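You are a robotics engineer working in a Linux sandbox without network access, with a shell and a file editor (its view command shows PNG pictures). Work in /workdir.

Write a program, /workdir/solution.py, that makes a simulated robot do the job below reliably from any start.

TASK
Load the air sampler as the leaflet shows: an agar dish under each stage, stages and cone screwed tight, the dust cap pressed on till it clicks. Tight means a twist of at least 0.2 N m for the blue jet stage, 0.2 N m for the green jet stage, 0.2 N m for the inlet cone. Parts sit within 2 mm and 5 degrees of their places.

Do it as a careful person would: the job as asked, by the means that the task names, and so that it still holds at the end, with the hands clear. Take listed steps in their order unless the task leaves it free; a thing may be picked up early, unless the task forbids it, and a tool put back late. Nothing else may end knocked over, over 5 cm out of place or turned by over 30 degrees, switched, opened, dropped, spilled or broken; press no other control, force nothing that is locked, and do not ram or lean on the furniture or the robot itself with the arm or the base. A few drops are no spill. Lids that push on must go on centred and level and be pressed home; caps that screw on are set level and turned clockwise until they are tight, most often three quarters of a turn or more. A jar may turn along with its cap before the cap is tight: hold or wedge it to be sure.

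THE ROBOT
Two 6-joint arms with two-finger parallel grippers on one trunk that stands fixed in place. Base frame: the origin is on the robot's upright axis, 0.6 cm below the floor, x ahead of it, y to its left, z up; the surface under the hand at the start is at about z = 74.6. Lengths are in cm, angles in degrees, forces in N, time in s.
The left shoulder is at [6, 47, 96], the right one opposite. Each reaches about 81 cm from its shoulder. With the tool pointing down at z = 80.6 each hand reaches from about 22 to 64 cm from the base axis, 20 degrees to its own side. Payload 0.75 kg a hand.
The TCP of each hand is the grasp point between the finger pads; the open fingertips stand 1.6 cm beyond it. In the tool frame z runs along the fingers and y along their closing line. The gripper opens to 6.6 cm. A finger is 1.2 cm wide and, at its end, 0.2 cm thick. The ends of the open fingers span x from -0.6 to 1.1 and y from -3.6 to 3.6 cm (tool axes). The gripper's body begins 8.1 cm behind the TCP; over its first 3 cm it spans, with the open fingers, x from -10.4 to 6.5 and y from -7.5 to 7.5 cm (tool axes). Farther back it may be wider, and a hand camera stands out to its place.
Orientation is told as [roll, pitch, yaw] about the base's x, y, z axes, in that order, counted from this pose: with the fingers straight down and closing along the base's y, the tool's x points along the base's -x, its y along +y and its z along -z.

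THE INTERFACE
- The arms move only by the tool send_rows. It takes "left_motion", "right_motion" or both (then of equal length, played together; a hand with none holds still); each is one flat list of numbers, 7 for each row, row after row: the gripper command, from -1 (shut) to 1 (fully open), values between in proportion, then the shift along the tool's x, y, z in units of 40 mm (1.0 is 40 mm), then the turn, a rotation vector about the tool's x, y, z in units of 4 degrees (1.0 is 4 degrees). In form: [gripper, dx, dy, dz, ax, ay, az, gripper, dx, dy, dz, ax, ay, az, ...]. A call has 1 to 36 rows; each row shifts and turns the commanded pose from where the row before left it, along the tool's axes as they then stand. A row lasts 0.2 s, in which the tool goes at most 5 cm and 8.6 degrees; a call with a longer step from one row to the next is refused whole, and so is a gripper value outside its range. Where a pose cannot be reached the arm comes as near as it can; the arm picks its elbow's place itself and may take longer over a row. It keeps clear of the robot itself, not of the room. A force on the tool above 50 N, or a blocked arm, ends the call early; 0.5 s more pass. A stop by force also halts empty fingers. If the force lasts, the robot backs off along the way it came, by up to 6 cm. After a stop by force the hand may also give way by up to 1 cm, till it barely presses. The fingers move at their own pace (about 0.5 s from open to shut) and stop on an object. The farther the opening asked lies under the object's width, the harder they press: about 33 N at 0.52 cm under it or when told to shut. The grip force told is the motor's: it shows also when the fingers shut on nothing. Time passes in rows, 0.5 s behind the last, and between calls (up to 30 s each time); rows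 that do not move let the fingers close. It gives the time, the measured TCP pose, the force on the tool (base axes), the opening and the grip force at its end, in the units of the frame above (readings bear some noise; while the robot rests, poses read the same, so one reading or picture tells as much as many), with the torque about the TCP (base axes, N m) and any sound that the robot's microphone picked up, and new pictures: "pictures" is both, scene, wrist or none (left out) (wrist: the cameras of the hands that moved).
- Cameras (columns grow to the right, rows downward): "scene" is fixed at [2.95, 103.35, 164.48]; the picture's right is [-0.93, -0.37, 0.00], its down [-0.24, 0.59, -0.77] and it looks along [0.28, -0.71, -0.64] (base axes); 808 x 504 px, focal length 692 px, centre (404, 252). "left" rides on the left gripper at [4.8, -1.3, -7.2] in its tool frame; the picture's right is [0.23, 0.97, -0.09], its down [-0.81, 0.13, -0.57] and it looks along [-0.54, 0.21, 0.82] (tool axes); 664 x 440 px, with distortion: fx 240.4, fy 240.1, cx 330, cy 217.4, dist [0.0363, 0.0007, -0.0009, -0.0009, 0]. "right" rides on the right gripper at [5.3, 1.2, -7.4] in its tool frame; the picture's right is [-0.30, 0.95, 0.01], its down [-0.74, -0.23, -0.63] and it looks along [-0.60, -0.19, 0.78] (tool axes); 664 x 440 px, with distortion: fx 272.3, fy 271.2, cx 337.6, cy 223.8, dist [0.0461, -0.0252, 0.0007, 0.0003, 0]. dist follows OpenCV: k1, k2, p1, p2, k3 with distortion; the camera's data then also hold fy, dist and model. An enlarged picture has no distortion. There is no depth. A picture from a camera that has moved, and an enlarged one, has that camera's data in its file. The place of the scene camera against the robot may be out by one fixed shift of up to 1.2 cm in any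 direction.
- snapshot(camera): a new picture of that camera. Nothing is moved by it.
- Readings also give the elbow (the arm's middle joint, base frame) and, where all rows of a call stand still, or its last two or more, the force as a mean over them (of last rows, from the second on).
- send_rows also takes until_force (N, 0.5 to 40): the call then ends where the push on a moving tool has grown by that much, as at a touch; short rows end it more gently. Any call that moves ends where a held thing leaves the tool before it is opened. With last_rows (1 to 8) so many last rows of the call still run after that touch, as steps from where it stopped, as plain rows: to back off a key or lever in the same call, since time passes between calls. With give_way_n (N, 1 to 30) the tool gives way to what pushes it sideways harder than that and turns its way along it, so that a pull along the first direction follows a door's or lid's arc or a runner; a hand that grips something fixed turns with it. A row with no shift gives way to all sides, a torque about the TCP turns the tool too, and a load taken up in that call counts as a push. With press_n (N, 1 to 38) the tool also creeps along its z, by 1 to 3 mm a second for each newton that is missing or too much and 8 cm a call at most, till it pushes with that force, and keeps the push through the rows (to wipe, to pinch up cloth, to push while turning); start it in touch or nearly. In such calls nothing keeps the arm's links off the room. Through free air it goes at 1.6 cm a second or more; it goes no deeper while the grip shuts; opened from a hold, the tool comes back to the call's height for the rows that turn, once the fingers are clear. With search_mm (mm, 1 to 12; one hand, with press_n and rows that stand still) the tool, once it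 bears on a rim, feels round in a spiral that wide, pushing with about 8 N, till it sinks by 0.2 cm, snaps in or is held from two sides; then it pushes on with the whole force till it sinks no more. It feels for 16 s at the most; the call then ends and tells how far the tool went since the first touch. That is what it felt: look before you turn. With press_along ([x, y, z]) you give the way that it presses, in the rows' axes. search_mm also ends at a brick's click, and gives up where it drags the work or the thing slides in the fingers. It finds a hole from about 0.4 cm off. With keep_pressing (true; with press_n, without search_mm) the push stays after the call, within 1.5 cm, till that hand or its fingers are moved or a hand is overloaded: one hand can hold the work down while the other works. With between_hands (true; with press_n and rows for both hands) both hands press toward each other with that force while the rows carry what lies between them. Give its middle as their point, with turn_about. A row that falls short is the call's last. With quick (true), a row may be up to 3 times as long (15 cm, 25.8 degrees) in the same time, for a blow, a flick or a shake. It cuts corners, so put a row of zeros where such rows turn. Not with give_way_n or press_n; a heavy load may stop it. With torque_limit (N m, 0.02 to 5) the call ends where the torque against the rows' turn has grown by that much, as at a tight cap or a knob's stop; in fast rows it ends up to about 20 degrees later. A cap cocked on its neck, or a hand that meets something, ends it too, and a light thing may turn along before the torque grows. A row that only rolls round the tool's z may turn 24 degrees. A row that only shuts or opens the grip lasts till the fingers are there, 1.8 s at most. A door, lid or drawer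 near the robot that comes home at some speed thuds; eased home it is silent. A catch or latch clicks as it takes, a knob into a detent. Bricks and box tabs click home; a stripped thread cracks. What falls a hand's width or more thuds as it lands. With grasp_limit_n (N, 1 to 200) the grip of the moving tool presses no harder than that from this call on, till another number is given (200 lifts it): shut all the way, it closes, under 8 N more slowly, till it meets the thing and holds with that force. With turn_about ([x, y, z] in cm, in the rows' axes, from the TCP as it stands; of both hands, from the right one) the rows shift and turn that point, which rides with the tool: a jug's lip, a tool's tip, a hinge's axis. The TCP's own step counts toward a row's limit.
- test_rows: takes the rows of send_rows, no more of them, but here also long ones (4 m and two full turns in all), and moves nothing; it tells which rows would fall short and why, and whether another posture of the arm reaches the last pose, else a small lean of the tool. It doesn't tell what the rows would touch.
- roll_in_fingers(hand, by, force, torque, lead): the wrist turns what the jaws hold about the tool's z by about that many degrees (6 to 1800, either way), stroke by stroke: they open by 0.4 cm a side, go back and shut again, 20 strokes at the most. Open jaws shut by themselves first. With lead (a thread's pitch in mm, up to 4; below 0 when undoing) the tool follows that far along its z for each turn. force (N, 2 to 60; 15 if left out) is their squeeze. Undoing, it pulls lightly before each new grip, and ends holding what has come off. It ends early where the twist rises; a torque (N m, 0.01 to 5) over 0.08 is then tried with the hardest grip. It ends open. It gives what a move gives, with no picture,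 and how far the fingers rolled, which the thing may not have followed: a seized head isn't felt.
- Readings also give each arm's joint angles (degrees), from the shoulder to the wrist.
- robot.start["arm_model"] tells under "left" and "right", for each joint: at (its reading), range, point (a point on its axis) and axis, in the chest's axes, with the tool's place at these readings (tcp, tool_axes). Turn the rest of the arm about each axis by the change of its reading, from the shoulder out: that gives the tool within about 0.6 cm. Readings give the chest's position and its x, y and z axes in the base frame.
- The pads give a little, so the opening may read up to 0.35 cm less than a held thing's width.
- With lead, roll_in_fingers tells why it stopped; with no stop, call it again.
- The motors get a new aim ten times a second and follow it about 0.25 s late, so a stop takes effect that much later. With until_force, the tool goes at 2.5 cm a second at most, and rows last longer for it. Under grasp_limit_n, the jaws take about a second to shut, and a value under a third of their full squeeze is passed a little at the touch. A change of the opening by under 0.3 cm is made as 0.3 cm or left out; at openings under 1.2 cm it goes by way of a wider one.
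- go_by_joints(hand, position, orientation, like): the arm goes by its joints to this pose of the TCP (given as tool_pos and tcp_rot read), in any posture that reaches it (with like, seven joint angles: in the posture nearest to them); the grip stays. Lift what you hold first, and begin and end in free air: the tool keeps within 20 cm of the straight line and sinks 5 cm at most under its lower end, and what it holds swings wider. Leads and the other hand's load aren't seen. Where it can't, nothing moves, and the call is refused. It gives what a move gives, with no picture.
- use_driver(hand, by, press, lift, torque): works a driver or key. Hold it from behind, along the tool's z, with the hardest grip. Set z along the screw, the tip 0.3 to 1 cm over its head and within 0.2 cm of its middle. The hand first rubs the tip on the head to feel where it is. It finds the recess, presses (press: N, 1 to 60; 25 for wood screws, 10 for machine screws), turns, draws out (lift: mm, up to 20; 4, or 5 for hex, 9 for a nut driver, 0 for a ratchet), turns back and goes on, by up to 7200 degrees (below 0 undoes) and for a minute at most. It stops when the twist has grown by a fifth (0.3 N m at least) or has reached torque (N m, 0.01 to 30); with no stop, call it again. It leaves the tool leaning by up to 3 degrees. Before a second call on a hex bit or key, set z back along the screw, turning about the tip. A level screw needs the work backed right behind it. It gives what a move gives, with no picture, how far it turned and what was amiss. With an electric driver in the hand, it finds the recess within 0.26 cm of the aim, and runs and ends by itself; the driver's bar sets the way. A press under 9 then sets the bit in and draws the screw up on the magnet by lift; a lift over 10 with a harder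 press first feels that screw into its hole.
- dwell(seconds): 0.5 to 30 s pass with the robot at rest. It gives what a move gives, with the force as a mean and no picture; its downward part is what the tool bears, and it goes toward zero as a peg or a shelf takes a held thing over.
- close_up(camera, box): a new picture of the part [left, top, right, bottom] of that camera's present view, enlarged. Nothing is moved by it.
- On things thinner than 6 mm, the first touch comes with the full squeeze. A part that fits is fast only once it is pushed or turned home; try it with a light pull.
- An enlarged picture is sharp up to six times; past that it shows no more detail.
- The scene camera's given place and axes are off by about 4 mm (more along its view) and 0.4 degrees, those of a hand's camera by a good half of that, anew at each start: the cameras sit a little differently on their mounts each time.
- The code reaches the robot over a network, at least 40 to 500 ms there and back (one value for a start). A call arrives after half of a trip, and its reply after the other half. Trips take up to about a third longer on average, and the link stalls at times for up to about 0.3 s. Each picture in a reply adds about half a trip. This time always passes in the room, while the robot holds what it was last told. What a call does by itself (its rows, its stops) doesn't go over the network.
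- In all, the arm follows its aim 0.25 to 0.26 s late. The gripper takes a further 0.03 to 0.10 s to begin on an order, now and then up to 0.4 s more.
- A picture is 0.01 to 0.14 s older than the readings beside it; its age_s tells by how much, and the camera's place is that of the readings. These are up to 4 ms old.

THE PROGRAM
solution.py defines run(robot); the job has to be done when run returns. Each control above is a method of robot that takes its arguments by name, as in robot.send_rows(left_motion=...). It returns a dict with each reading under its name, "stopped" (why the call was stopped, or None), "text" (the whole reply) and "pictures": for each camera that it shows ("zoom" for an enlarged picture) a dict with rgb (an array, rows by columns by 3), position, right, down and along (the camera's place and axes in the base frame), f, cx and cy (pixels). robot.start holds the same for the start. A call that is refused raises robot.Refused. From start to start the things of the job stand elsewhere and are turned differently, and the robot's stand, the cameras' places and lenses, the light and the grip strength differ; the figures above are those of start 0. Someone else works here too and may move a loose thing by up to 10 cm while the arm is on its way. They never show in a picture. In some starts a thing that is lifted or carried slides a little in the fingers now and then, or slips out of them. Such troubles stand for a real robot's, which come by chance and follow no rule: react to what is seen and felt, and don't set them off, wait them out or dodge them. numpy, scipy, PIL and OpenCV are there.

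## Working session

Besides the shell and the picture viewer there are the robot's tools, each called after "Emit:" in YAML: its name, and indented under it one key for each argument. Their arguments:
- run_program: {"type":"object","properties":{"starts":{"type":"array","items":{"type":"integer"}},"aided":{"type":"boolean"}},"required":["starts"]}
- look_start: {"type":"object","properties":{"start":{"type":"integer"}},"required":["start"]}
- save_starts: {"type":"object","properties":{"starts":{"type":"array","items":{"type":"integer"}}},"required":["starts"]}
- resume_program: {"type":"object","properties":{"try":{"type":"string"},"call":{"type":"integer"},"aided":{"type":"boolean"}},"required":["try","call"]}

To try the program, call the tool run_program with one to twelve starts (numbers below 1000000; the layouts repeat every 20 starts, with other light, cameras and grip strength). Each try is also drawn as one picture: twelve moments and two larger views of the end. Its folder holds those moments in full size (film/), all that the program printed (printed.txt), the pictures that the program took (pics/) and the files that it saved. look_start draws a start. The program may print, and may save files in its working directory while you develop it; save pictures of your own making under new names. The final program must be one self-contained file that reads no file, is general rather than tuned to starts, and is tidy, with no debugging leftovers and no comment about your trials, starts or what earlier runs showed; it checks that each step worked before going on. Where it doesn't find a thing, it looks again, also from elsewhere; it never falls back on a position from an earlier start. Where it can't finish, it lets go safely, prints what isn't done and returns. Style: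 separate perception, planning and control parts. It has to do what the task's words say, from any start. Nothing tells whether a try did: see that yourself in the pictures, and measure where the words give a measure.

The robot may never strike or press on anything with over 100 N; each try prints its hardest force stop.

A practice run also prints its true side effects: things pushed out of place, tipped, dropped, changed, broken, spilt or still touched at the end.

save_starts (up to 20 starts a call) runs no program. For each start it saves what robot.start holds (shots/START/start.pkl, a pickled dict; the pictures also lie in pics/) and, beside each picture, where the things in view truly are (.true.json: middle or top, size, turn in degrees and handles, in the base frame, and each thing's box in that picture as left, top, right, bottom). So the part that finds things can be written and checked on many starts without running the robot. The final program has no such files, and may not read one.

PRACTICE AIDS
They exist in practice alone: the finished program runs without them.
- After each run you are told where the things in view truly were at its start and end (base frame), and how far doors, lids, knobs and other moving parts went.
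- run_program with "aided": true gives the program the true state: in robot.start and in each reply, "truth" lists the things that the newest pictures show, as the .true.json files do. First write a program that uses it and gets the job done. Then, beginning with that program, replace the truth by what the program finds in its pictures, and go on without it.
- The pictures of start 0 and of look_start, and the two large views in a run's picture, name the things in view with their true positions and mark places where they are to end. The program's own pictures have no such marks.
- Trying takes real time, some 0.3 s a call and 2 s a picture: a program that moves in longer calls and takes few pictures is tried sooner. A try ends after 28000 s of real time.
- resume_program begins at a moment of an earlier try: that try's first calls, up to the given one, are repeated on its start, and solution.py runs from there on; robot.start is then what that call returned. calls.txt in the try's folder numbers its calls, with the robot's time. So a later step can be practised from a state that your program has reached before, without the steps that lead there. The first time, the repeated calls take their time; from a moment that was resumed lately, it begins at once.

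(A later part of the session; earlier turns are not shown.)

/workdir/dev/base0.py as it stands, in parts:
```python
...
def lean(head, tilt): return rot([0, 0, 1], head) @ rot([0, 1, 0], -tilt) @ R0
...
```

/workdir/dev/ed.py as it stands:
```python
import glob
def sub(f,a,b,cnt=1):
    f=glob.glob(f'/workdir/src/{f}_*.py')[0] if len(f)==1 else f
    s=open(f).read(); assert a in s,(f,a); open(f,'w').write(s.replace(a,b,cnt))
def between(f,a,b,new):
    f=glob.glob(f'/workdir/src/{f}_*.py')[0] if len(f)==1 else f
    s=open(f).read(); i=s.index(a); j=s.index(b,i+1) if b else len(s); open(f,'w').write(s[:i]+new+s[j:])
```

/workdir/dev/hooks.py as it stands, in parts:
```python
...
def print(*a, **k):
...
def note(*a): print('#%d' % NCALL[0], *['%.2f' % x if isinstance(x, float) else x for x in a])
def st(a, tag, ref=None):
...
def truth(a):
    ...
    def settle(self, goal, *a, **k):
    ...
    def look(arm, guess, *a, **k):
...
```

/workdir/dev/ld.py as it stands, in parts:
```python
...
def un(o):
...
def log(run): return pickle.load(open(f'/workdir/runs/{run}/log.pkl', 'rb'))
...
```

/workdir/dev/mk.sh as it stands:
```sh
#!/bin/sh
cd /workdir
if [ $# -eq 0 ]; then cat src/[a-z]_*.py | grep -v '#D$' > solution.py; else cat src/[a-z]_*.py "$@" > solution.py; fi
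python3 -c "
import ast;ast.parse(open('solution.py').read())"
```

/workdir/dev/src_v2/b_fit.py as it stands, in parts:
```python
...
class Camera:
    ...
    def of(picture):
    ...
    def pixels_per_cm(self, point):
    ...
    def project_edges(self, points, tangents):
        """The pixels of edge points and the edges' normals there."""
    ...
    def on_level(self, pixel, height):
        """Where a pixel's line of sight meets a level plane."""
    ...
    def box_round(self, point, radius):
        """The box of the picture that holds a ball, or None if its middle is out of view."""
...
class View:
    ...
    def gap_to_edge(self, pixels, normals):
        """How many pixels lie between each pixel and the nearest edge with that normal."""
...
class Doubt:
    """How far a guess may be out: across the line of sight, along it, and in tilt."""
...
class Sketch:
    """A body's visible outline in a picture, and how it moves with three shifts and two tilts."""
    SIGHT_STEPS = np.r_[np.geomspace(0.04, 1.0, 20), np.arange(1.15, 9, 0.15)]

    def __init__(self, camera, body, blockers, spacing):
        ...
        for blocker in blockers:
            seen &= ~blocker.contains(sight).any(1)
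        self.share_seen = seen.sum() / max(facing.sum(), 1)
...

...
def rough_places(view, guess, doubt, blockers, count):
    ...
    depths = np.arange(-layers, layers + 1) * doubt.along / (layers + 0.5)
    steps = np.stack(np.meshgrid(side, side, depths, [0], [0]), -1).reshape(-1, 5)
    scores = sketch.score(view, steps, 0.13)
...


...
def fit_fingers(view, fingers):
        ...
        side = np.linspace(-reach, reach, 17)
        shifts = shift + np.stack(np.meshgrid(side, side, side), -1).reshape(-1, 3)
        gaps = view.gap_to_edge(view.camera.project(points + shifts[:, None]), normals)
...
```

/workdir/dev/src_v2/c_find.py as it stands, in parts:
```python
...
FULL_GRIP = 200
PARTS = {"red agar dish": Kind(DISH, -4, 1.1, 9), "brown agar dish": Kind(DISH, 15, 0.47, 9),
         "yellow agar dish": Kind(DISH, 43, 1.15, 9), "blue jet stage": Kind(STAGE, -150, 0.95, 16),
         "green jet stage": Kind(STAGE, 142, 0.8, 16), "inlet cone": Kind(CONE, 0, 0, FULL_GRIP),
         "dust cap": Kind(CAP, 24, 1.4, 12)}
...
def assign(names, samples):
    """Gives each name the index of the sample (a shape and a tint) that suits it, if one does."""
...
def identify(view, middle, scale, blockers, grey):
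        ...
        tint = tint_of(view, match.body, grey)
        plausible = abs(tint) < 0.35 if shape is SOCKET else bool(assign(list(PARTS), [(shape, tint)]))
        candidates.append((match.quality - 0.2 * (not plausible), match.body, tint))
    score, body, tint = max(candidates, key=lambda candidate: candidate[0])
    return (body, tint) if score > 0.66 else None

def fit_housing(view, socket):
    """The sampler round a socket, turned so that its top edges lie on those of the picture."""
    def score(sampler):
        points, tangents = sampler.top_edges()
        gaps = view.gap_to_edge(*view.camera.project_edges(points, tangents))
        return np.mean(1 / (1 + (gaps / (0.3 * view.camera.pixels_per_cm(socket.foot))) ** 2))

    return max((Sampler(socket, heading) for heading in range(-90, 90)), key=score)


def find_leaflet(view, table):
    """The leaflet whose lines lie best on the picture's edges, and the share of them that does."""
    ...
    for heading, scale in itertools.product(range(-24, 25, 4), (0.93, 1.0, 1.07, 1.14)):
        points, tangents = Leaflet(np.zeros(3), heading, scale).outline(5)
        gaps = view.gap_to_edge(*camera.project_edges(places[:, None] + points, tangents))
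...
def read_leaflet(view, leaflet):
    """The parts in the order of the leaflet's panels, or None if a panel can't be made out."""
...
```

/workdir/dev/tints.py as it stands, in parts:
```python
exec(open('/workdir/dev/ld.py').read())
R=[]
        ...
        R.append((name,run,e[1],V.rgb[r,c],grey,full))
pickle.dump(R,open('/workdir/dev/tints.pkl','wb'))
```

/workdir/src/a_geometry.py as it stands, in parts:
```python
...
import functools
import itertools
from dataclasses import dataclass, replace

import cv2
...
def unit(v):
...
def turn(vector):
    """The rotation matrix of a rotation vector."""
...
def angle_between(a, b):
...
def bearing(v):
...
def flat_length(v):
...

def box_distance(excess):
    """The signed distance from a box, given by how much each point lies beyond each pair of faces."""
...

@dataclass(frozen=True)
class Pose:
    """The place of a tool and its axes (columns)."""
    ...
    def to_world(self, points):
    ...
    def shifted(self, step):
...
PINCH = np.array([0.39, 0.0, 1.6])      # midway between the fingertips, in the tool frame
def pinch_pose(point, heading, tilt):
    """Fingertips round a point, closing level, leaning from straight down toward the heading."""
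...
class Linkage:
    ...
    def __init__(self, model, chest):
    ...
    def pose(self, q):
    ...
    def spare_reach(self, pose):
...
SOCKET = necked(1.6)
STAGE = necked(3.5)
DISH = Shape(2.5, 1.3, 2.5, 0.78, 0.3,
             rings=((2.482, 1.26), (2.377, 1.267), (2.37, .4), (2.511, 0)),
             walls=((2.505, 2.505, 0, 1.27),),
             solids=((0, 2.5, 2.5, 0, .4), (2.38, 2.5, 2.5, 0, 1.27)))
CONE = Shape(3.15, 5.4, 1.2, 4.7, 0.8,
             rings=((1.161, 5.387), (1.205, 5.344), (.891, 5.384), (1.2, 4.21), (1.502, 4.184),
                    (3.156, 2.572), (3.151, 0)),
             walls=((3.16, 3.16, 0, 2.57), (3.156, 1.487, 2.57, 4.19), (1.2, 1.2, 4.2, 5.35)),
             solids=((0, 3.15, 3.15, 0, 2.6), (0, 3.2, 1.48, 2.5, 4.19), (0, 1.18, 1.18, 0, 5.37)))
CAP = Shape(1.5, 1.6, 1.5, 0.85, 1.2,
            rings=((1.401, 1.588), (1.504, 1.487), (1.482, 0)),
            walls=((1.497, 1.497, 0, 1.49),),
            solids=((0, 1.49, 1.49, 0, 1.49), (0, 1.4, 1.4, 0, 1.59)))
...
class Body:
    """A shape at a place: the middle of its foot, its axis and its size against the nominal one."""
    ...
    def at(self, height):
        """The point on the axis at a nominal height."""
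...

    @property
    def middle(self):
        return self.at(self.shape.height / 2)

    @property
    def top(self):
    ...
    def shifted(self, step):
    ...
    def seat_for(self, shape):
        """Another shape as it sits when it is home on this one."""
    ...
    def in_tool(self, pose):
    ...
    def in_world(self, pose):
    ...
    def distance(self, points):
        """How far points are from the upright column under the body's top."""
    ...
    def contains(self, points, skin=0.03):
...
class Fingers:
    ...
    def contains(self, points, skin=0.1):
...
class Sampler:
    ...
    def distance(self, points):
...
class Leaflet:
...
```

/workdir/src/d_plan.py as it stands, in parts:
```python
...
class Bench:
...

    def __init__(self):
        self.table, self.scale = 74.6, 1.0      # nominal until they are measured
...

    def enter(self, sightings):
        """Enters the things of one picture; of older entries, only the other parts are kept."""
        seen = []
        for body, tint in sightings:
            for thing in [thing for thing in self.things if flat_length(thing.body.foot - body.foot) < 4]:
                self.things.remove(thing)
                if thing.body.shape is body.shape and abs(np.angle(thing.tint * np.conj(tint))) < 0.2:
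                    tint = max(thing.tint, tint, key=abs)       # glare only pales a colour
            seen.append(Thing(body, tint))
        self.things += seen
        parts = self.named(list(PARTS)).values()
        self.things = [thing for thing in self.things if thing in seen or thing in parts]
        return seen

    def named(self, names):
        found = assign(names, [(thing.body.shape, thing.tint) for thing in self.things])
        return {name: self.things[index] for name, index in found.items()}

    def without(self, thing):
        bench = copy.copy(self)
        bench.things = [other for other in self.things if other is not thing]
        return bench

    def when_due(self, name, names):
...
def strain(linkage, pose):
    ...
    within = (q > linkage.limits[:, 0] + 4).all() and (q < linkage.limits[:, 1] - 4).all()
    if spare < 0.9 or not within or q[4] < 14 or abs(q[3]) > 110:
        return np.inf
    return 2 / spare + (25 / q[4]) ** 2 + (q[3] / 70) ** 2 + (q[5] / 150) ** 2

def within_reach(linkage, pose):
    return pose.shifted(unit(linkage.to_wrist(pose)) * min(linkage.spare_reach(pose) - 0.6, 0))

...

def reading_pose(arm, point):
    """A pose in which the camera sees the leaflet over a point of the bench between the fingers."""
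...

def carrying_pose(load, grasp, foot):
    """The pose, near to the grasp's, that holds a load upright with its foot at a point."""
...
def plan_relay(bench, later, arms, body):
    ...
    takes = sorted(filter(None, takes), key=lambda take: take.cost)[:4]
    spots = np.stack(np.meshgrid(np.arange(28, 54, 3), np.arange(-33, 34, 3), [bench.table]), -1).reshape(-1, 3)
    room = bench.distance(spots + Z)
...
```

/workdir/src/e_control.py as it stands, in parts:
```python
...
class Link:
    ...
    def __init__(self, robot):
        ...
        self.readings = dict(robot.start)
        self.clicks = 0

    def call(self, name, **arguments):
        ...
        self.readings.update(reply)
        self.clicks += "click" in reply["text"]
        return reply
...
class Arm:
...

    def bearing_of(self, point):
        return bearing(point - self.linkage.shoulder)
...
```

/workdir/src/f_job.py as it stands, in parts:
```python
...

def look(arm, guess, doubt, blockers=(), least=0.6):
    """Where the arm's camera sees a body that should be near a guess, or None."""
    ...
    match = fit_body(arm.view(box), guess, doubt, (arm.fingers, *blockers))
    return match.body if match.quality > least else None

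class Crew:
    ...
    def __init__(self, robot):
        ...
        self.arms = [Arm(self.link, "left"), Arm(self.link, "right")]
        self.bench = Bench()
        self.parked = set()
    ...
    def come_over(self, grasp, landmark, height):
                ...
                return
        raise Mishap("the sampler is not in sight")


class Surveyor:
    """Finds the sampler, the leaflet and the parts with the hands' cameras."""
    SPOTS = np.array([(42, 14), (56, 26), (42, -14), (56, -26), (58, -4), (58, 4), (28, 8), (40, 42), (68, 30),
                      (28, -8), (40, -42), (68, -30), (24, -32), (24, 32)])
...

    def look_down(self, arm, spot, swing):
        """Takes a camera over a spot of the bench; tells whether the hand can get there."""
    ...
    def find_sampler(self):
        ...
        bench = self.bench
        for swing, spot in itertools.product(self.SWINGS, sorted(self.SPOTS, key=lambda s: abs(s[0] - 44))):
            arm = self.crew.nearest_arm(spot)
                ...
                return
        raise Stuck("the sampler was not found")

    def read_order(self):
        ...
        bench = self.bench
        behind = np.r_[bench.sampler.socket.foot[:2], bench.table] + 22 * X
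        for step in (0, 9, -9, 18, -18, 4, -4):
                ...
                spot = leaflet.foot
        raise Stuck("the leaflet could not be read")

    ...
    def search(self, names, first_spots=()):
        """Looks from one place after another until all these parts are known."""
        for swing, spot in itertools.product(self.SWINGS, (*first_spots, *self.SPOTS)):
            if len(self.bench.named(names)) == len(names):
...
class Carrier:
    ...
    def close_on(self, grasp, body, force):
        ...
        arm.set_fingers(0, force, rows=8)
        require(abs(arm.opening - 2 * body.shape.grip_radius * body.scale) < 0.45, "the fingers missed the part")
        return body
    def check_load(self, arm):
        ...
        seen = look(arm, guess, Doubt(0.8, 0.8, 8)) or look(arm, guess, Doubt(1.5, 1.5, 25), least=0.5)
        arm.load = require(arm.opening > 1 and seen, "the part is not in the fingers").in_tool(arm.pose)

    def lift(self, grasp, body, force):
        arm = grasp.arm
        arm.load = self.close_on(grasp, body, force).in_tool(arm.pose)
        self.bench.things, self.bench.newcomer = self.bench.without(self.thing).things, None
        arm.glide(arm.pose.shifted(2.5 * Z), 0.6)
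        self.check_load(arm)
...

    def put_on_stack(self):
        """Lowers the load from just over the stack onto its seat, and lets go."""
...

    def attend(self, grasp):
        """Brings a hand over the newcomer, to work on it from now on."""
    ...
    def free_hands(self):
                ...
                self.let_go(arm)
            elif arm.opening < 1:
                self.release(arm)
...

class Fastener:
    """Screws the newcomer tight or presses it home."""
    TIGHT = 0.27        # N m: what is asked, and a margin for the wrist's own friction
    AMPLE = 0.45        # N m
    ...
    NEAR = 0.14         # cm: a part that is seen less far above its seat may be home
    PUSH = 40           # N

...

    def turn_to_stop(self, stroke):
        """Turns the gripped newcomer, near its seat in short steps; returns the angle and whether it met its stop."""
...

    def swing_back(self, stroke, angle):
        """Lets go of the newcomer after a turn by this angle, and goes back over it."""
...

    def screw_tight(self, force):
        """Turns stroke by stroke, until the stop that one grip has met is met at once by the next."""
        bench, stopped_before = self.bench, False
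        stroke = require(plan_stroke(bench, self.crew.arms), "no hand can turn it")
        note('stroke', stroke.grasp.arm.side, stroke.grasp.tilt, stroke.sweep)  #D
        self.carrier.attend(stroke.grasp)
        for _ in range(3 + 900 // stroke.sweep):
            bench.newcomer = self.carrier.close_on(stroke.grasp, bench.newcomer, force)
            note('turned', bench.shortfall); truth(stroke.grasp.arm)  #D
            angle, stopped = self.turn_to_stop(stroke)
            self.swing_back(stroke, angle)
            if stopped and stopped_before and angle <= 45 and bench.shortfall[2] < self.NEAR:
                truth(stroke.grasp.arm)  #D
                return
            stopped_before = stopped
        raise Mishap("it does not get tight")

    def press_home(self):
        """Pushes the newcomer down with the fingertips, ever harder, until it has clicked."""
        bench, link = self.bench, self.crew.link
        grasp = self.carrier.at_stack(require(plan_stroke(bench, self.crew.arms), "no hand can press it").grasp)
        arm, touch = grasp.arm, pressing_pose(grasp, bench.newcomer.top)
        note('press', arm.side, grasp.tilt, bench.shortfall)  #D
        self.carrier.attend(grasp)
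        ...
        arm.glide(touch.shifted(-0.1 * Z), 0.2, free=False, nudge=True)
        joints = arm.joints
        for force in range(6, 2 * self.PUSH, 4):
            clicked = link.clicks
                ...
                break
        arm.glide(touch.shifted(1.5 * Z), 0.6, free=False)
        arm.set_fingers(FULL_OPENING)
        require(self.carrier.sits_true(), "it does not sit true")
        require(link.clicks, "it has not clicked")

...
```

```bash
cd /workdir && cat > dev/idq.py <<'E'
exec(open('/workdir/dev/ld.py').read())
R=pickle.load(open('/workdir/dev/tints.pkl','rb')); Q={}
for run in sorted({r[1] for r in R}):
    F={}
    for e in log(run):
        if e[0]=='fit': F.setdefault(e[1],[]).append(e)
    for r in R:
        if r[1]==run: Q.setdefault(r[0].split()[-1],[]).append([un(f[5]).quality for f in F[r[2]]])
for k,v in Q.items():
    v=np.array(v); own=['dish','stage','cap','cone','socket'].index(k)
    print(k,len(v),'own',np.percentile(v[:,own],[0,10,50]),'max other-own',(v-v[:,own:own+1]).max(0))
E
python3 dev/idq.py; for k in Shape DISH STAGE CONE CAP SOCKET; do cat runs/01[5-8]*/trace.txt | grep "look $k" | awk '{print $4}' | python3 -c "
import sys,numpy as np
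v=np.array(list(map(float,sys.stdin))); print('$k',len(v),np.sort(v)[:14],np.percentile(v,[25,50]))"; done; grep "look Shape 0.[3-6]" runs/01[5-8]*/trace.txt | sed -E 's/ +/ /g; s/runs.//; s/.trace.txt//' | cut -c1-110
```

```text
cone 75 own [0.84 0.88 0.91] max other-own [-0.34 -0.43 -0.01  0.   -0.46]
dish 210 own [0.8  0.91 0.95] max other-own [ 0.   -0.18 -0.02 -0.41 -0.16]
stage 108 own [0.85 0.87 0.89] max other-own [-0.    0.   -0.45 -0.29 -0.  ]
socket 23 own [0.75 0.76 0.84] max other-own [ 0.01  0.03 -0.42 -0.33  0.  ]
cap 62 own [0.82 0.85 0.9 ] max other-own [-0.3  -0.52  0.   -0.37 -0.62]
Shape 196 [0.14 0.15 0.16 0.17 0.36 0.37 0.39 0.46 0.5  0.5  0.51 0.52 0.52 0.54] [0.76 0.84]
DISH 172 [0.05 0.07 0.08 0.8  0.8  0.81 0.81 0.82 0.82 0.82 0.83 0.83 0.83 0.84] [0.88 0.91]
STAGE 284 [0.71 0.77 0.84 0.85 0.85 0.86 0.86 0.86 0.86 0.86 0.86 0.86 0.87 0.87] [0.89 0.91]
CONE 110 [0.7  0.74 0.79 0.82 0.83 0.84 0.84 0.84 0.84 0.85 0.85 0.85 0.85 0.85] [0.87 0.92]
CAP 111 [0.52 0.56 0.56 0.59 0.59 0.62 0.62 0.63 0.64 0.73 0.84 0.85 0.85 0.85] [0.9  0.96]
SOCKET 40 [0.68 0.69 0.75 0.75 0.78 0.78 0.78 0.79 0.79 0.79 0.79 0.8  0.8  0.81] [0.79 0.83]
017_start101:#26 look Shape 0.37 [-2.2 -1.27 -1.48] [1.2 1.6] REJECTED
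017_start113:#53 look Shape 0.65 [-2.86 1.36 -0.48] [-0.7 -0.4] 
017_start113:#120 look Shape 0.52 [0.38 0.01 0.11] [ 0.4 -0.1] REJECTED
017_start116:#17 look Shape 0.51 [ 0.62 -0.95 -1.46] [-0.8 5.6] REJECTED
017_start116:#290 look Shape 0.36 [ 1.22 -0.38 -0.44] [-1.6 1. ] REJECTED
017_start116:#526 look Shape 0.52 [0.02 0.03 0.04] [0.7 0.1] REJECTED
018_start101:#26 look Shape 0.39 [-0.6 0.75 -4.61] [1. 2.5] REJECTED
018_start101:#245 look Shape 0.69 [ 0.3 -0.29 0.09] [-1.3 0.3] 
018_start102:#25 look Shape 0.54 [-2.38 0.6 -0.26] [0.5 0.6] REJECTED
018_start102:#89 look Shape 0.69 [ 0.2 0.01 -0.05] [-0.5 1. ] 
018_start102:#489 look Shape 0.67 [ 0.09 -0.1 -0.02] [-1.4 0.4] 
018_start102:#508 look Shape 0.68 [ 0.11 -0.17 -0. ] [-1.1 0.4] 
018_start105:#169 look Shape 0.63 [ 1.4 0.07 -2.54] [ 3.4 -7. ] 
018_start105:#183 look Shape 0.50 [-1.01 3.17 1.82] [ 1.4 -3.7] REJECTED
018_start105:#185 look Shape 0.64 [-0.81 3.02 1.97] [2.8 2.6] 
018_start105:#270 look Shape 0.50 [ 2.39 0. -3.6 ] [ 5.3 -5.9] REJECTED
018_start105:#333 look Shape 0.69 [ 0.7 0.88 -1.41] [-2.2 -5.6] 
018_start105:#337 look Shape 0.59 [-1.68 0.16 0.55] [3.8 4.1] REJECTED
018_start105:#381 look Shape 0.59 [-1.13 -0.98 -2.45] [3.1 1.1] REJECTED
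018_start105:#396 look Shape 0.64 [-0.19 -0.8 -0.11] [-0.2 0.8] 
018_start108:#411 look Shape 0.46 [ 0.24 -0.05 0.06] [0.2 0.2] REJECTED
```

```bash
cd /workdir && python3 dev/show.py 018_start102:493,489 017_start113:120 017_start116:290,526 018_start108:411
```

```text
(no output)
```

View /workdir/view/show.png

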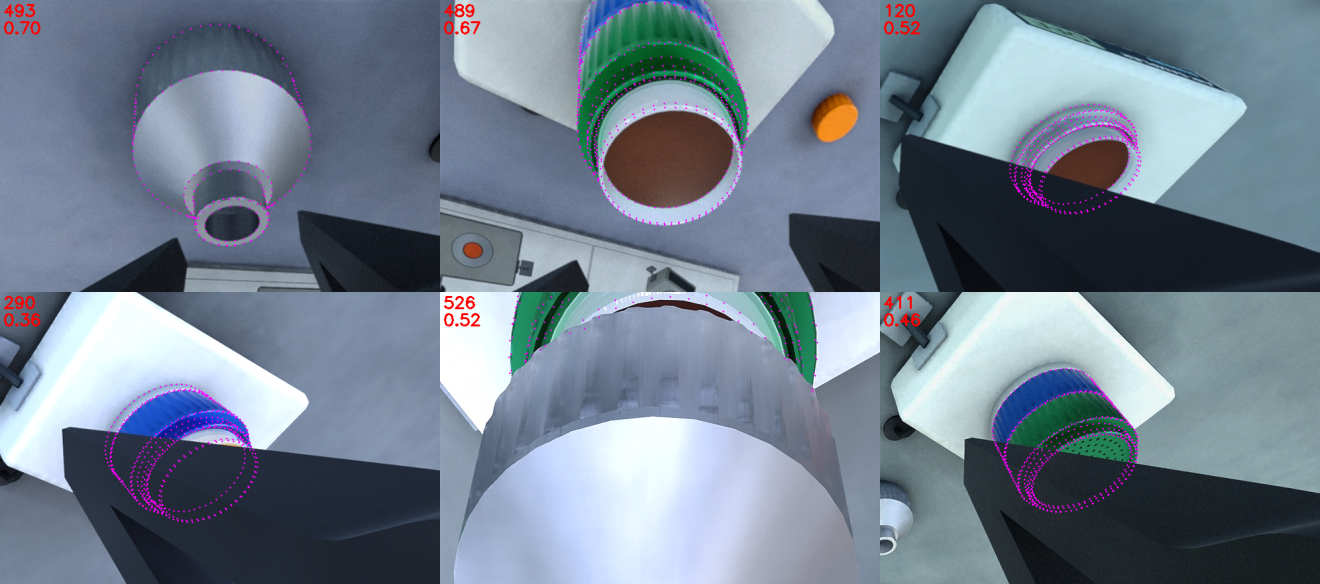

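```bash
cd /workdir && cat dev/t_bench.py && python3 - <<'E'
exec(open('/workdir/dev/ed.py').read())
# perception
sub('b','''            seen &= ~blocker.contains(sight).any(1)''','''            seen &= ~blocker.contains(np.linspace(points, camera.eye, 90)[1:]).any(0)''')
sub('b','''np.arange(1.15, 9, 0.15)]''','''np.arange(1.15, 9, 0.15)]''')
sub('c','''        plausible = abs(tint) < 0.35 if shape is SOCKET else bool(assign(list(PARTS), [(shape, tint)]))
        candidates.append((match.quality - 0.2 * (not plausible), match.body, tint))''','''        plausible = abs(tint) < 0.35 if shape is SOCKET else bool(assign(list(PARTS), [(shape, tint)]))
        lead = 0.07 * (shape is SOCKET)     # its rings would also pass for those of a dish or a stage
        candidates.append((match.quality + lead - 0.25 * (not plausible), match.body, tint))''')
between('c','def fit_housing(','def find_leaflet(','''def fit_housing(view, socket):
    """The sampler round a socket, turned so that its top edges lie on those of the picture."""
    def score(sampler):
        points, tangents = sampler.top_edges()
        gaps = view.gap_to_edge(*view.camera.project_edges(points, tangents))
        return np.mean(1 / (1 + (gaps / (0.3 * view.camera.pixels_per_cm(socket.foot))) ** 2))

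    return max((Sampler(socket, bearing(socket.foot) + swing) for swing in range(-90, 90)), key=score)


''')
between('c','def find_leaflet(','''        points, tangents = Leaflet(np.zeros(3)''','''def find_leaflet(view, guess):
    """The leaflet near a guess whose lines lie best on the picture's edges, and the share of them that does."""
    camera, random, ranked = view.camera, np.random.default_rng(0), []
    places = guess.foot + grid(range(-18, 21), range(-35, 36), [0]) @ turn(guess.heading * Z).T
    for heading, scale in itertools.product(guess.heading + np.arange(-28, 29, 4), (0.93, 1.0, 1.07, 1.14)):
''')
sub('a','''def box_distance(''','''def grid(*ranges):
    """A row for each combination of values from some ranges."""
    return np.stack(np.meshgrid(*ranges), -1).reshape(-1, len(ranges))


def box_distance(''')
sub('b','np.stack(np.meshgrid(side, side, depths, [0], [0]), -1).reshape(-1, 5)','grid(side, side, depths, [0], [0])')
sub('b','np.stack(np.meshgrid(side, side, side), -1).reshape(-1, 3)','grid(side, side, side)')
# planning
between('d','    def __init__(self):','    @property','''    def __init__(self, scene_camera):
        self.table, self.scale = 74.6, 1.0      # nominal until they are measured
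        self.middle = scene_camera.on_level(scene_camera.centre, self.table)    # of the place of work
        self.heading = bearing(self.middle)     # from its front to its back
        self.things = []
        self.places = []                        # wherever a thing has been seen to stand
        self.stack = []                         # the socket and the parts that are home on it, from the bottom up
        self.newcomer = None                    # the part on top of them that is not yet known to be home
        self.sampler = self.leaflet = None

    def spot(self, ahead, left):
        """A point of the bench top, by its steps from the middle of the place of work."""
        return np.r_[self.middle[:2], self.table] + turn(self.heading * Z) @ [ahead, left, 0]

''')
between('d','    def enter(self','    def named(','''    def enter(self, sightings):
        """Enters the things of one picture; of older entries, only the other parts are kept."""
        seen = []
        for body, tint in sightings:
            same = [thing for thing in self.things
                    if thing.body.shape is body.shape and abs(thing.tint - tint) < 0.3 * abs(tint)]
            seen.append(Thing(body, max([tint, *(thing.tint for thing in same)], key=abs)))     # glare pales a colour
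            self.things = [thing for thing in self.things
                           if thing not in same and flat_length(thing.body.foot - body.foot) > 4]
            self.places.append(body.foot)
        self.things += seen
        parts = self.named(list(PARTS)).values()
        self.things = [thing for thing in self.things if thing in seen or thing in parts]
        return seen

    def free_spots(self):
        """Spots with room for a part, amid the places where things have stood."""
        steps = (np.array([self.base.foot, *self.places]) - self.middle) @ turn(self.heading * Z)
        ranges = [np.arange(low, high + 1, 3) for low, high in zip(steps.min(0)[:2], steps.max(0)[:2])]
        spots = np.array([self.spot(*step) for step in grid(*ranges)])
        return spots[self.distance(spots + Z) > 5.5]

''')
between('d','def reading_pose(','def carrying_pose(','''def reading_pose(arm, leaflet):
    """A pose in which the camera sees the leaflet between the fingers."""
    eye = leaflet.foot + turn(leaflet.heading * Z) @ [-46, 0, 35]
    squint = bearing(arm.mounted_camera.in_world(pinch_pose(eye, 0, 12)).axes[2])
    axes = pinch_pose(eye, leaflet.heading - squint, 12).axes
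    return Pose(eye - axes @ arm.mounted_camera.eye, axes)


''')
between('d','    spots = np.stack(np.meshgrid(np.arange(28','@dataclass','''    spots, options = bench.free_spots(), []
    drawback = flat_length(spots - body.foot) / 40 + flat_length(spots) / 6 - np.minimum(bench.distance(spots + Z), 9)
    for spot in spots[np.argsort(drawback)]:
        there = Body(body.shape, spot, Z, body.scale)
        onward = mounting_grasp(later, arms, there)
        for take in takes if onward else ():
            put = grasp_at_tilt(bench, take.arm, there, take.tilt)
            if put:
                options.append(Relay(take, put, spot, take.cost + put.cost + onward.cost))
        if len(options) >= 6 * len(takes):
            break
    return cheapest(options)


''')
sub('d','if spare < 0.9 or','if spare < 1.3 or')
sub('d','return 2 / spare +','return 3 / spare +')
sub('d','linkage.spare_reach(pose) - 0.6','linkage.spare_reach(pose) - 1.1')
# control
sub('e','self.clicks = 0','self.snaps = 0')
sub('e','''        self.clicks += "click" in reply["text"]''','''        self.snaps += bool(re.search("heard:.*(snap|click)", reply["text"]))''')
sub('a','import itertools\n','import itertools\nimport re\n')
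sub('e','''    def bearing_of(self, point):''','''    def holds(self, body):
        return abs(self.opening - 2 * body.shape.grip_radius * body.scale) < 0.45

    def bearing_of(self, point):''')
# job
sub('f','''    return match.body if match.quality > least else None''','''    surprise = min(angle_between(match.body.axis, guess.axis) / 40, 0.15)
    return match.body if match.quality > least + surprise else None''')
sub('f','blockers=(), least=0.6)','blockers=(), least=0.57)')
sub('f','self.bench = Bench()','self.bench = Bench(Camera.of(robot.start["pictures"]["scene"]))')
sub('f','''                return
        raise Mishap("the sampler is not in sight")''','''                return
            if swing:
                grasp.arm.linkage = grasp.arm.motors
        raise Mishap("the sampler is not in sight")''')
between('f','    SPOTS = np.array(','    SWINGS','''    STEPS = [(ahead, side * left) for ahead, left in ((-6, 14), (8, 26), (10, 4), (-20, 8), (-8, 42), (20, 30), (-22, 30))
             for side in (1, -1)]
''')
sub('f','''        for swing, spot in itertools.product(self.SWINGS, sorted(self.SPOTS, key=lambda s: abs(s[0] - 44))):''','''        for swing, spot in itertools.product(self.SWINGS, self.spots):''')
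sub('f','''    def look_down(self''','''    @property
    def spots(self):
        return [self.bench.spot(*step) for step in self.STEPS]

    def look_down(self''')
sub('f','''                return
        raise Stuck("the sampler was not found")''','''                bench.middle, bench.heading = socket.foot, heading
                return
        raise Stuck("the sampler was not found")''')
between('f','        behind = np.r_[','        raise Stuck("the leaflet','''        for left, swing in ((0, 0), (9, 0), (-9, 0), (18, 0), (-18, 0), (12, 30), (-12, -30)):
            leaflet = Leaflet(bench.spot(22, left), bench.heading + swing, 1.0)
            for _ in range(2):
                arm = self.crew.nearest_arm(leaflet.foot)
                self.crew.travel(arm, reading_pose(arm, leaflet))
                view = arm.view(arm.camera.box_round(leaflet.at(np.array([0, Leaflet.HEIGHT / 2])), 22))
                leaflet, quality = find_leaflet(view, leaflet)
                if quality < 0.5:
                    break
                order = read_leaflet(view, leaflet)
                if order:
                    bench.leaflet, bench.heading = leaflet, leaflet.heading
                    return order
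''')
sub('f','(*first_spots, *self.SPOTS)','(*first_spots, *self.spots)')
sub('f','''require(abs(arm.opening - 2 * body.shape.grip_radius * body.scale) < 0.45, "the''','''require(arm.holds(body), "the''')
sub('f','require(arm.opening > 1 and seen,','require(arm.holds(arm.load) and seen,')
between('f','    def put_on_stack(self):','    def attend(','''    def line_up(self, grasp, offset):
        """Brings the load from over the stack to just over the rim that it goes onto."""
        arm, bench, rim = grasp.arm, self.bench, self.bench.base.top
        self.check_load(arm)
        seen = look(arm, bench.tower, Doubt(0.7, 0.5, 1), [arm.load.in_world(arm.pose)], 0.5)
        if seen:
            arm.correct(step=rim - seen.top)
        note('direct', seen and seen.top - rim)  #D
        if bench.stack[-1].shape is DISH:
            arm.settle(carrying_pose(arm.load, grasp, bench.stack[-1].top + 0.4 * Z), 0.12, 0.25)
        arm.settle(carrying_pose(arm.load, grasp, rim + offset + 0.28 * Z), 0.04, 0.14, tries=12)
        st(arm, 'above', rim)  #D

    def lower(self, arm):
        """Lowers the load straight down to its seat; tells whether it got there without catching on the rim."""
        start, foot, sink = arm.pose, arm.load.in_world(arm.pose).foot, arm.load.shape.sink
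        for depth in np.linspace(0, sink, 2 + int(sink)) + 0.1:
            level = self.bench.base.top[2] - depth
            arm.glide(start.shifted((level - foot[2]) * Z), 0.2, free=False, nudge=True)
            self.check_load(arm)
            load = arm.load.in_world(arm.pose)
            st(arm, 'lower', self.bench.base.top)  #D
            if load.foot[2] > level + 0.68 or angle_between(load.axis, Z) > 3:
                return False
        return True

    def put_on_stack(self):
        """Puts the load from over the stack onto its seat; where it catches, tries again against its lean."""
        grasp, arm, offset = self.at_stack(self.grasp), self.grasp.arm, np.zeros(3)
        for _ in range(4):
            self.line_up(grasp, offset)
            if self.lower(arm):
                return self.release(arm)
            print('CAUGHT')  #D
            offset = 0.7 * offset - 0.08 * unit(arm.load.in_world(arm.pose).axis * [1, 1, 0])
            arm.glide(arm.pose.shifted(1.5 * Z), 0.4, free=False)
            arm.glide(carrying_pose(arm.load, grasp, self.bench.stack[-1].top + 2.3 * Z), 0.6)
        raise Mishap("it does not go on")

''')
between('f','''            elif arm.opening < 1:''','''class Fastener:''','''            elif arm.holds(arm.load):
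                self.set_down(self.grasp, self.thing.body.foot)
            else:
                self.release(arm)


''')
between('f','''    TIGHT = 0.27''','''    LEAD =''','''    TIGHT = 0.26        # N m: what is asked, and a margin for the wrist's own friction
    AMPLE = 0.48        # N m
''')
between('f','''    def turn_to_stop(''','''    def swing_back(''','''    def turn_on(self, stroke):
        """Turns the gripped newcomer, near its seat in short steps; returns the hand's turn and the greatest twist."""
        arm, bench = stroke.grasp.arm, self.bench
        start, twists = arm.pose.shifted(-0.1 * Z), []
        slack = 360 * (bench.shortfall[2] - self.NEAR) / self.LEAD
        angles = [angle for angle in range(0, stroke.sweep, 5) if angle > slack or angle % 50 == 0] + [stroke.sweep]
        for first, last in zip(angles, angles[1:]):
            arm.follow(arc_path(arm.linkage, start, bench.newcomer.foot, first, last), free=False)
            twists.append(arm.twist)
            if arm.twist > self.AMPLE:
                break
        print('#   twists', (100 * np.array(twists)).round().astype(int), 'dz %.2f' % (arm.pose.pos - start.pos)[2], arm.opening, arm.reading('grasp_force'))  #D
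        return angles[len(twists)], max(twists)

''')
between('f','''    def screw_tight(''','''    def press_home(''','''    def screw_tight(self, force):
        """Turns stroke by stroke, until a new grip meets ample twist at once or only slides round the tight part."""
        bench = self.bench
        stroke = require(plan_stroke(bench, self.crew.arms), "no hand can turn it")
        note('stroke', stroke.grasp.arm.side, stroke.grasp.tilt, stroke.sweep)  #D
        self.carrier.attend(stroke.grasp)
        level, slid, most = np.inf, 0, 0        # where it has last sunk to; the turn and the greatest twist since then
        for _ in range(4 + 1000 // stroke.sweep):
            grip = force if bench.shortfall[2] > self.NEAR and most < self.TIGHT else FULL_GRIP
            bench.newcomer = self.carrier.close_on(stroke.grasp, bench.newcomer, grip)
            note('turned', bench.shortfall); truth(stroke.grasp.arm)  #D
            if bench.shortfall[2] < level - self.LEAD / 4:
                level, slid, most = bench.shortfall[2], 0, 0
            angle, twist = self.turn_on(stroke)
            self.swing_back(stroke, angle)
            firm = angle <= 20 and twist > self.AMPLE and bench.shortfall[2] < self.NEAR
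            if firm or slid >= 240 and most > self.TIGHT:
                truth(stroke.grasp.arm)  #D
                return
            slid, most = slid + angle, max(most, twist)
        raise Mishap("it does not get tight")

''')
between('f','''        joints = arm.joints
        for force in range(6''','''        arm.glide(touch.shifted(1.5''','''        joints, snaps = arm.joints, link.snaps
        for force in range(6, self.PUSH + 15, 3):
            arm.send([arm.resting_aim(joints, -force * Z)] * 3)
            note('  depth', force, arm.pose.to_world(PINCH) - touch.to_world(PINCH), arm.reading("wrist_force").round())  #D
            if link.snaps > snaps or arm.reading("wrist_force")[2] > self.PUSH:
                break
''')
sub('f','require(link.clicks,','require(link.snaps,')
sub('f','    PUSH = 40 ','    PUSH = 36 ')
sub('f','''        arm.load = self.close_on(grasp, body, force).in_tool(arm.pose)
''','''        arm.load = self.close_on(grasp, body, force).in_tool(arm.pose)
        self.crew.link.snaps = 0
''')
E
sh dev/mk.sh dev/hooks.py
```

```text
exec(open('/workdir/dev/ld.py').read())
L=log(sys.argv[1])
e=[x for x in L if x[0]=='bench'][0]
for b,t in un(e[1]): print([k for k in ('SOCKET','STAGE','DISH','CONE','CAP') if globals()[k] is b.shape][0], b.foot, abs(t).round(2), np.degrees(np.angle(t)).round())
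print(un(e[2]).heading, un(e[2]).socket.foot, un(e[3]))
for n,t in truth(int(sys.argv[1].split('start')[1])).items(): print(n, {k:v for k,v in t.items() if k in('centre','size','yaw','middle')})
```

```bash
cd /workdir && ls dev; cat dev/t_plan.py 2>/dev/null | head -50
```

```text
an1.py
an2.py
base0.py
calls.py
ed.py
exp1.py
exp2.py
exp3.py
exp4.py
exp5.py
exp6.py
fing.py
hooks.py
idq.py
ld.py
mk.sh
pl.py
prof.py
prof2.py
prof3.py
qa.py
sc.sh
show.py
src_v1
src_v2
stands.py
stiff.py
t_bench.py
t_circ.py
t_col.py
t_dir.py
t_dir2.py
t_fit.py
t_k.py
t_leaf.py
t_leaf0.py
t_plan.py
t_side.py
tints.pkl
tints.py
tints2.py
tm.py
tr.py
views.py
vis0.py
exec(open('/workdir/dev/ld.py').read())
SC=[.957,1.065,1.018,1.078,.947,1.018,1.078,1.0,.965,1.043,1.065,.992,1.007,.939,1.03,1.065,1.026,.957,1.0,1.053]
print([n for n in truth(0)])
```

```bash
cd /workdir && cat > dev/t_plan.py <<'E'
exec(open('/workdir/dev/ld.py').read())
class R: start=pickle.load(open('/workdir/shots/13/start.pkl','rb'))
def setup(x,y,h,scale,table,leaf):
    c=Crew(R); b=c.bench; b.table,b.scale=table,scale
    so=Body(SOCKET,np.array([x,y,table+6*scale]),Z,scale); b.sampler=Sampler(so,h); b.stack=[so]; b.middle,b.heading=so.foot,h
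    b.leaflet=Leaflet(b.spot(*leaf),h,1.0); return c,b
if sys.argv[1]=='stack':
  for x,y in ((44,0),(48,0),(52,0),(55,0),(58,0),(55,6),(37,48)):
    c,b=setup(x,y,0 if y<40 else 50,1.08,75.5,(20,0)); out=[]
    for sh in (DISH,STAGE,DISH,STAGE,DISH,CONE,CAP):
        m=[t for t in TILTS if mounting_cost(b,c.arms[0],sh,t)<np.inf]
        b.newcomer=b.base.seat_for(sh); s=plan_stroke(b,c.arms) if sh is not DISH else None
        out.append('%s:%s'%(m[:1],s and (s.grasp.tilt,s.sweep))); b.accept_newcomer()
    print(x,y,*out)
else:
    c,b=setup(37,48,42,.94,74.4,(22,4)); b.leaflet=Leaflet(np.array([57,63,74.4]),50,1); b.heading=50
    P={'brown agar dish':(40.4,59.6),'blue jet stage':(49.5,55.8),'yellow agar dish':(48.5,15.8),'green jet stage':(53.6,39.5),'red agar dish':(28.9,43.1),'inlet cone':(40.9,24.8),'dust cap':(31.4,79.1)}
    b.enter([(Body(PARTS[n].shape,np.r_[p,74.4],Z,.94),PARTS[n].chroma*np.exp(1j*np.radians(PARTS[n].hue))) for n,p in P.items()])
    for n in P:
        t=b.named(list(P))[n]; g=mounting_grasp(b.when_due(n,list(P)),c.arms,t.body); t0=time.time()
        r=plan_relay(b.without(t),b.when_due(n,list(P)),c.arms,t.body)
        print(n,g and (g.arm.side,g.tilt,round(g.heading),round(g.cost,1)),r and r.foot,round(time.time()-t0,1))
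    print([vantage(b,c.nearest_arm(s),s,36) is not None for s in Surveyor(c).spots])
E
python3 dev/t_plan.py stack; python3 dev/t_plan.py turned
```

```text
44 0 [12]:None [18]:(12, 90) [18]:None [18]:(18, 90) [18]:None [24]:(24, 90) [24]:(24, 90)
48 0 [18]:None [24]:(24, 90) [24]:None [24]:(28, 90) [24]:None [28]:(32, 90) [28]:(32, 90)
52 0 [28]:None [28]:(36, 90) [28]:None [28]:(36, 90) [32]:None [32]:(36, 60) [36]:(36, 60)
55 0 [32]:None [32]:(36, 60) [36]:None [36]:(36, 60) [36]:None [40]:(40, 60) [40]:(44, 60)
58 0 [40]:None [40]:(44, 60) [40]:None [40]:(44, 60) [44]:None [44]:(48, 60) [44]:(48, 60)
55 6 [24]:None [24]:(28, 90) [24]:None [24]:(32, 90) [24]:None [28]:(36, 90) [28]:(36, 90)
37 48 [12]:None [12]:(0, 200) [12]:None [12]:(0, 200) [12]:None [12]:(0, 200) [12]:(0, 200)
brown agar dish ('left', 18, -100, np.float64(2.6)) [30.11 31.23 74.4 ] 0.9
blue jet stage ('left', 18, 71, np.float64(1.9)) [30.11 31.23 74.4 ] 1.1
yellow agar dish ('left', 18, 34, np.float64(1.8)) [48.5 15.8 74.4] 1.3
green jet stage ('left', 18, 41, np.float64(1.6)) [30.11 31.23 74.4 ] 1.5
red agar dish ('left', 28, 70, np.float64(3.7)) [27.82 33.16 74.4 ] 1.2
inlet cone ('left', 18, 28, np.float64(1.6)) [39.31 23.51 74.4 ] 1.6
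dust cap ('left', 24, -48, np.float64(1.7)) [30.11 31.23 74.4 ] 1.2
[True, True, True, True, True, True, True, True, True, True, True, True, True, True]
```

```bash
cd /workdir && ls && wc -l src/*.py && cat dev/mk.sh && cat dev/hooks.py
```

```text
dev
pics
runs
shots
solution.py
src
start0
view
  384 src/a_geometry.py
  238 src/b_fit.py
  144 src/c_find.py
  310 src/d_plan.py
  198 src/e_control.py
  511 src/f_job.py
 1785 total
#!/bin/sh
cd /workdir
if [ $# -eq 0 ]; then cat src/[a-z]_*.py | grep -v '#D$' > solution.py; else cat src/[a-z]_*.py "$@" > solution.py; fi
python3 -c "
import ast;ast.parse(open('solution.py').read())"


# ---- development hooks ----
import pickle, time, builtins, traceback
np.set_printoptions(precision=2, suppress=True, linewidth=220)
LOG = []; NCALL = [0]; NAME = ['']; OUT = open('trace.txt', 'w'); SUM = []
def print(*a, **k):
    builtins.print(*a, **k, file=OUT); OUT.flush()
    if 'end' not in k and not str(a[0]).startswith('#'): builtins.print('#%d' % NCALL[0], *[str(x)[:150] for x in a])
def note(*a): print('#%d' % NCALL[0], *['%.2f' % x if isinstance(x, float) else x for x in a])
def st(a, tag, ref=None):
    p = a.pose; b = a.load and a.load.in_world(p)
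    note(tag, *(('foot-ref', b.foot - ref, 'tilt', np.degrees(b.axis[:2])) if ref is not None else ('pinch', p.to_world(PINCH))), 'F', a.reading('wrist_force').round(), 'T', a.reading('ft_torque'), 'w', a.opening, a.reading('grasp_force'))
def truth(a):
    T = [t for t in a.link.readings.get('truth', []) if NAME[0] in t['name']]
    if 'truth' in a.link.robot.start:
        T = [t for t in a.link.call('snapshot', camera=a.side)['truth'] if NAME[0] in t['name']]
        note('TRUTH', [(t['centre'], t['foot_top_z'], t['yaw'], t['tilt']) for t in T])
def report(job):
    b = job.bench; LOG.append(('bench', _plain([(t.body, t.tint) for t in b.things]), _plain(b.sampler), _plain(b.leaflet), b.table, b.scale, job.to_do[:]))
    note('order', [n[:2] for n in job.to_do], 'sampler', b.sampler.socket.foot, b.sampler.heading, 'leaflet', b.leaflet.foot, 'things', len(b.things))
    for n, t in b.named(job.to_do).items(): note('  ', n, t.body.foot, float(np.degrees(np.angle(t.tint))), abs(t.tint))
def _plain(o):
    if isinstance(o, Shape) and isinstance(o.rings, tuple): return ('shape', [k for k in ('SOCKET', 'STAGE', 'DISH', 'CONE', 'CAP') if globals()[k] is o][0])
    if hasattr(o, '__dataclass_fields__'): return ('obj', type(o).__name__, {k: _plain(getattr(o, k)) for k in o.__dataclass_fields__})
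    if isinstance(o, (list, tuple)): return [_plain(x) for x in o]
    return o
def _wrap():
    global fit_body, look
    call0 = Link.call
    def call(self, name, **a):
        r = call0(self, name, **a); NCALL[0] += 1
        LOG.append(('call', NCALL[0], name, a, {k: v for k, v in r.items() if k != 'pictures'}))
        extra = [l for l in r['text'].split('\n') if not l.startswith(('left_', 'right_', 'chest', 'time_s', 'taken', 'stopped', 'stops so')) and 'f, cx and cy' not in l and 'joints allow' not in l]
        if r['stopped'] or extra: note(name, 'STOP' if r['stopped'] else 'TEXT', r['stopped'] or '', extra)
        return r
    Link.call = call
    view0 = Arm.view
    def view(self, box=None):
        v = view0(self, box); LOG.append(('view', NCALL[0], ('png', cv2.imencode('.png', v.rgb)[1]), _plain(v.camera), _plain(self.fingers))); return v
    Arm.view = view
    learn0 = Friction.learn
    def learn(self, q, aim, senses):
        LOG.append(('lag', NCALL[0], self.linkage.sense, q, aim, senses, self.lag(q, senses))); learn0(self, q, aim, senses)
    Friction.learn = learn
    settle0 = Arm.settle
    def settle(self, goal, *a, **k):
        n = NCALL[0]; r = settle0(self, goal, *a, **k); LOG.append(('settle', n, NCALL[0] - n, a, self.pose.to_world(PINCH) - goal.to_world(PINCH))); return r
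    Arm.settle = settle
    fit0 = fit_body
    def fit_body(view, guess, doubt, blockers=()):
        m = fit0(view, guess, doubt, blockers)
        LOG.append(('fit', NCALL[0], _plain(guess), _plain(doubt), _plain(blockers), _plain(m))); LAST[0] = m
        return m
    look0 = look
    def look(arm, guess, *a, **k):
        LAST[0] = None; b = look0(arm, guess, *a, **k); m = LAST[0]
        if m: note('   look', _plain(guess.shape)[1], float(m.quality), m.body.middle - guess.middle, np.degrees((m.body.axis - guess.axis)[:2]).round(1), '' if b else 'REJECTED')
        else: note('   look: out of view')
        return b
LAST = [None]
_wrap()
_run0 = run
def run(robot):
    try: _run0(robot)
    except Exception: print('CRASH', traceback.format_exc()[-140:]); print('#', traceback.format_exc())
    finally: pickle.dump(LOG, open('log.pkl', 'wb'))
```

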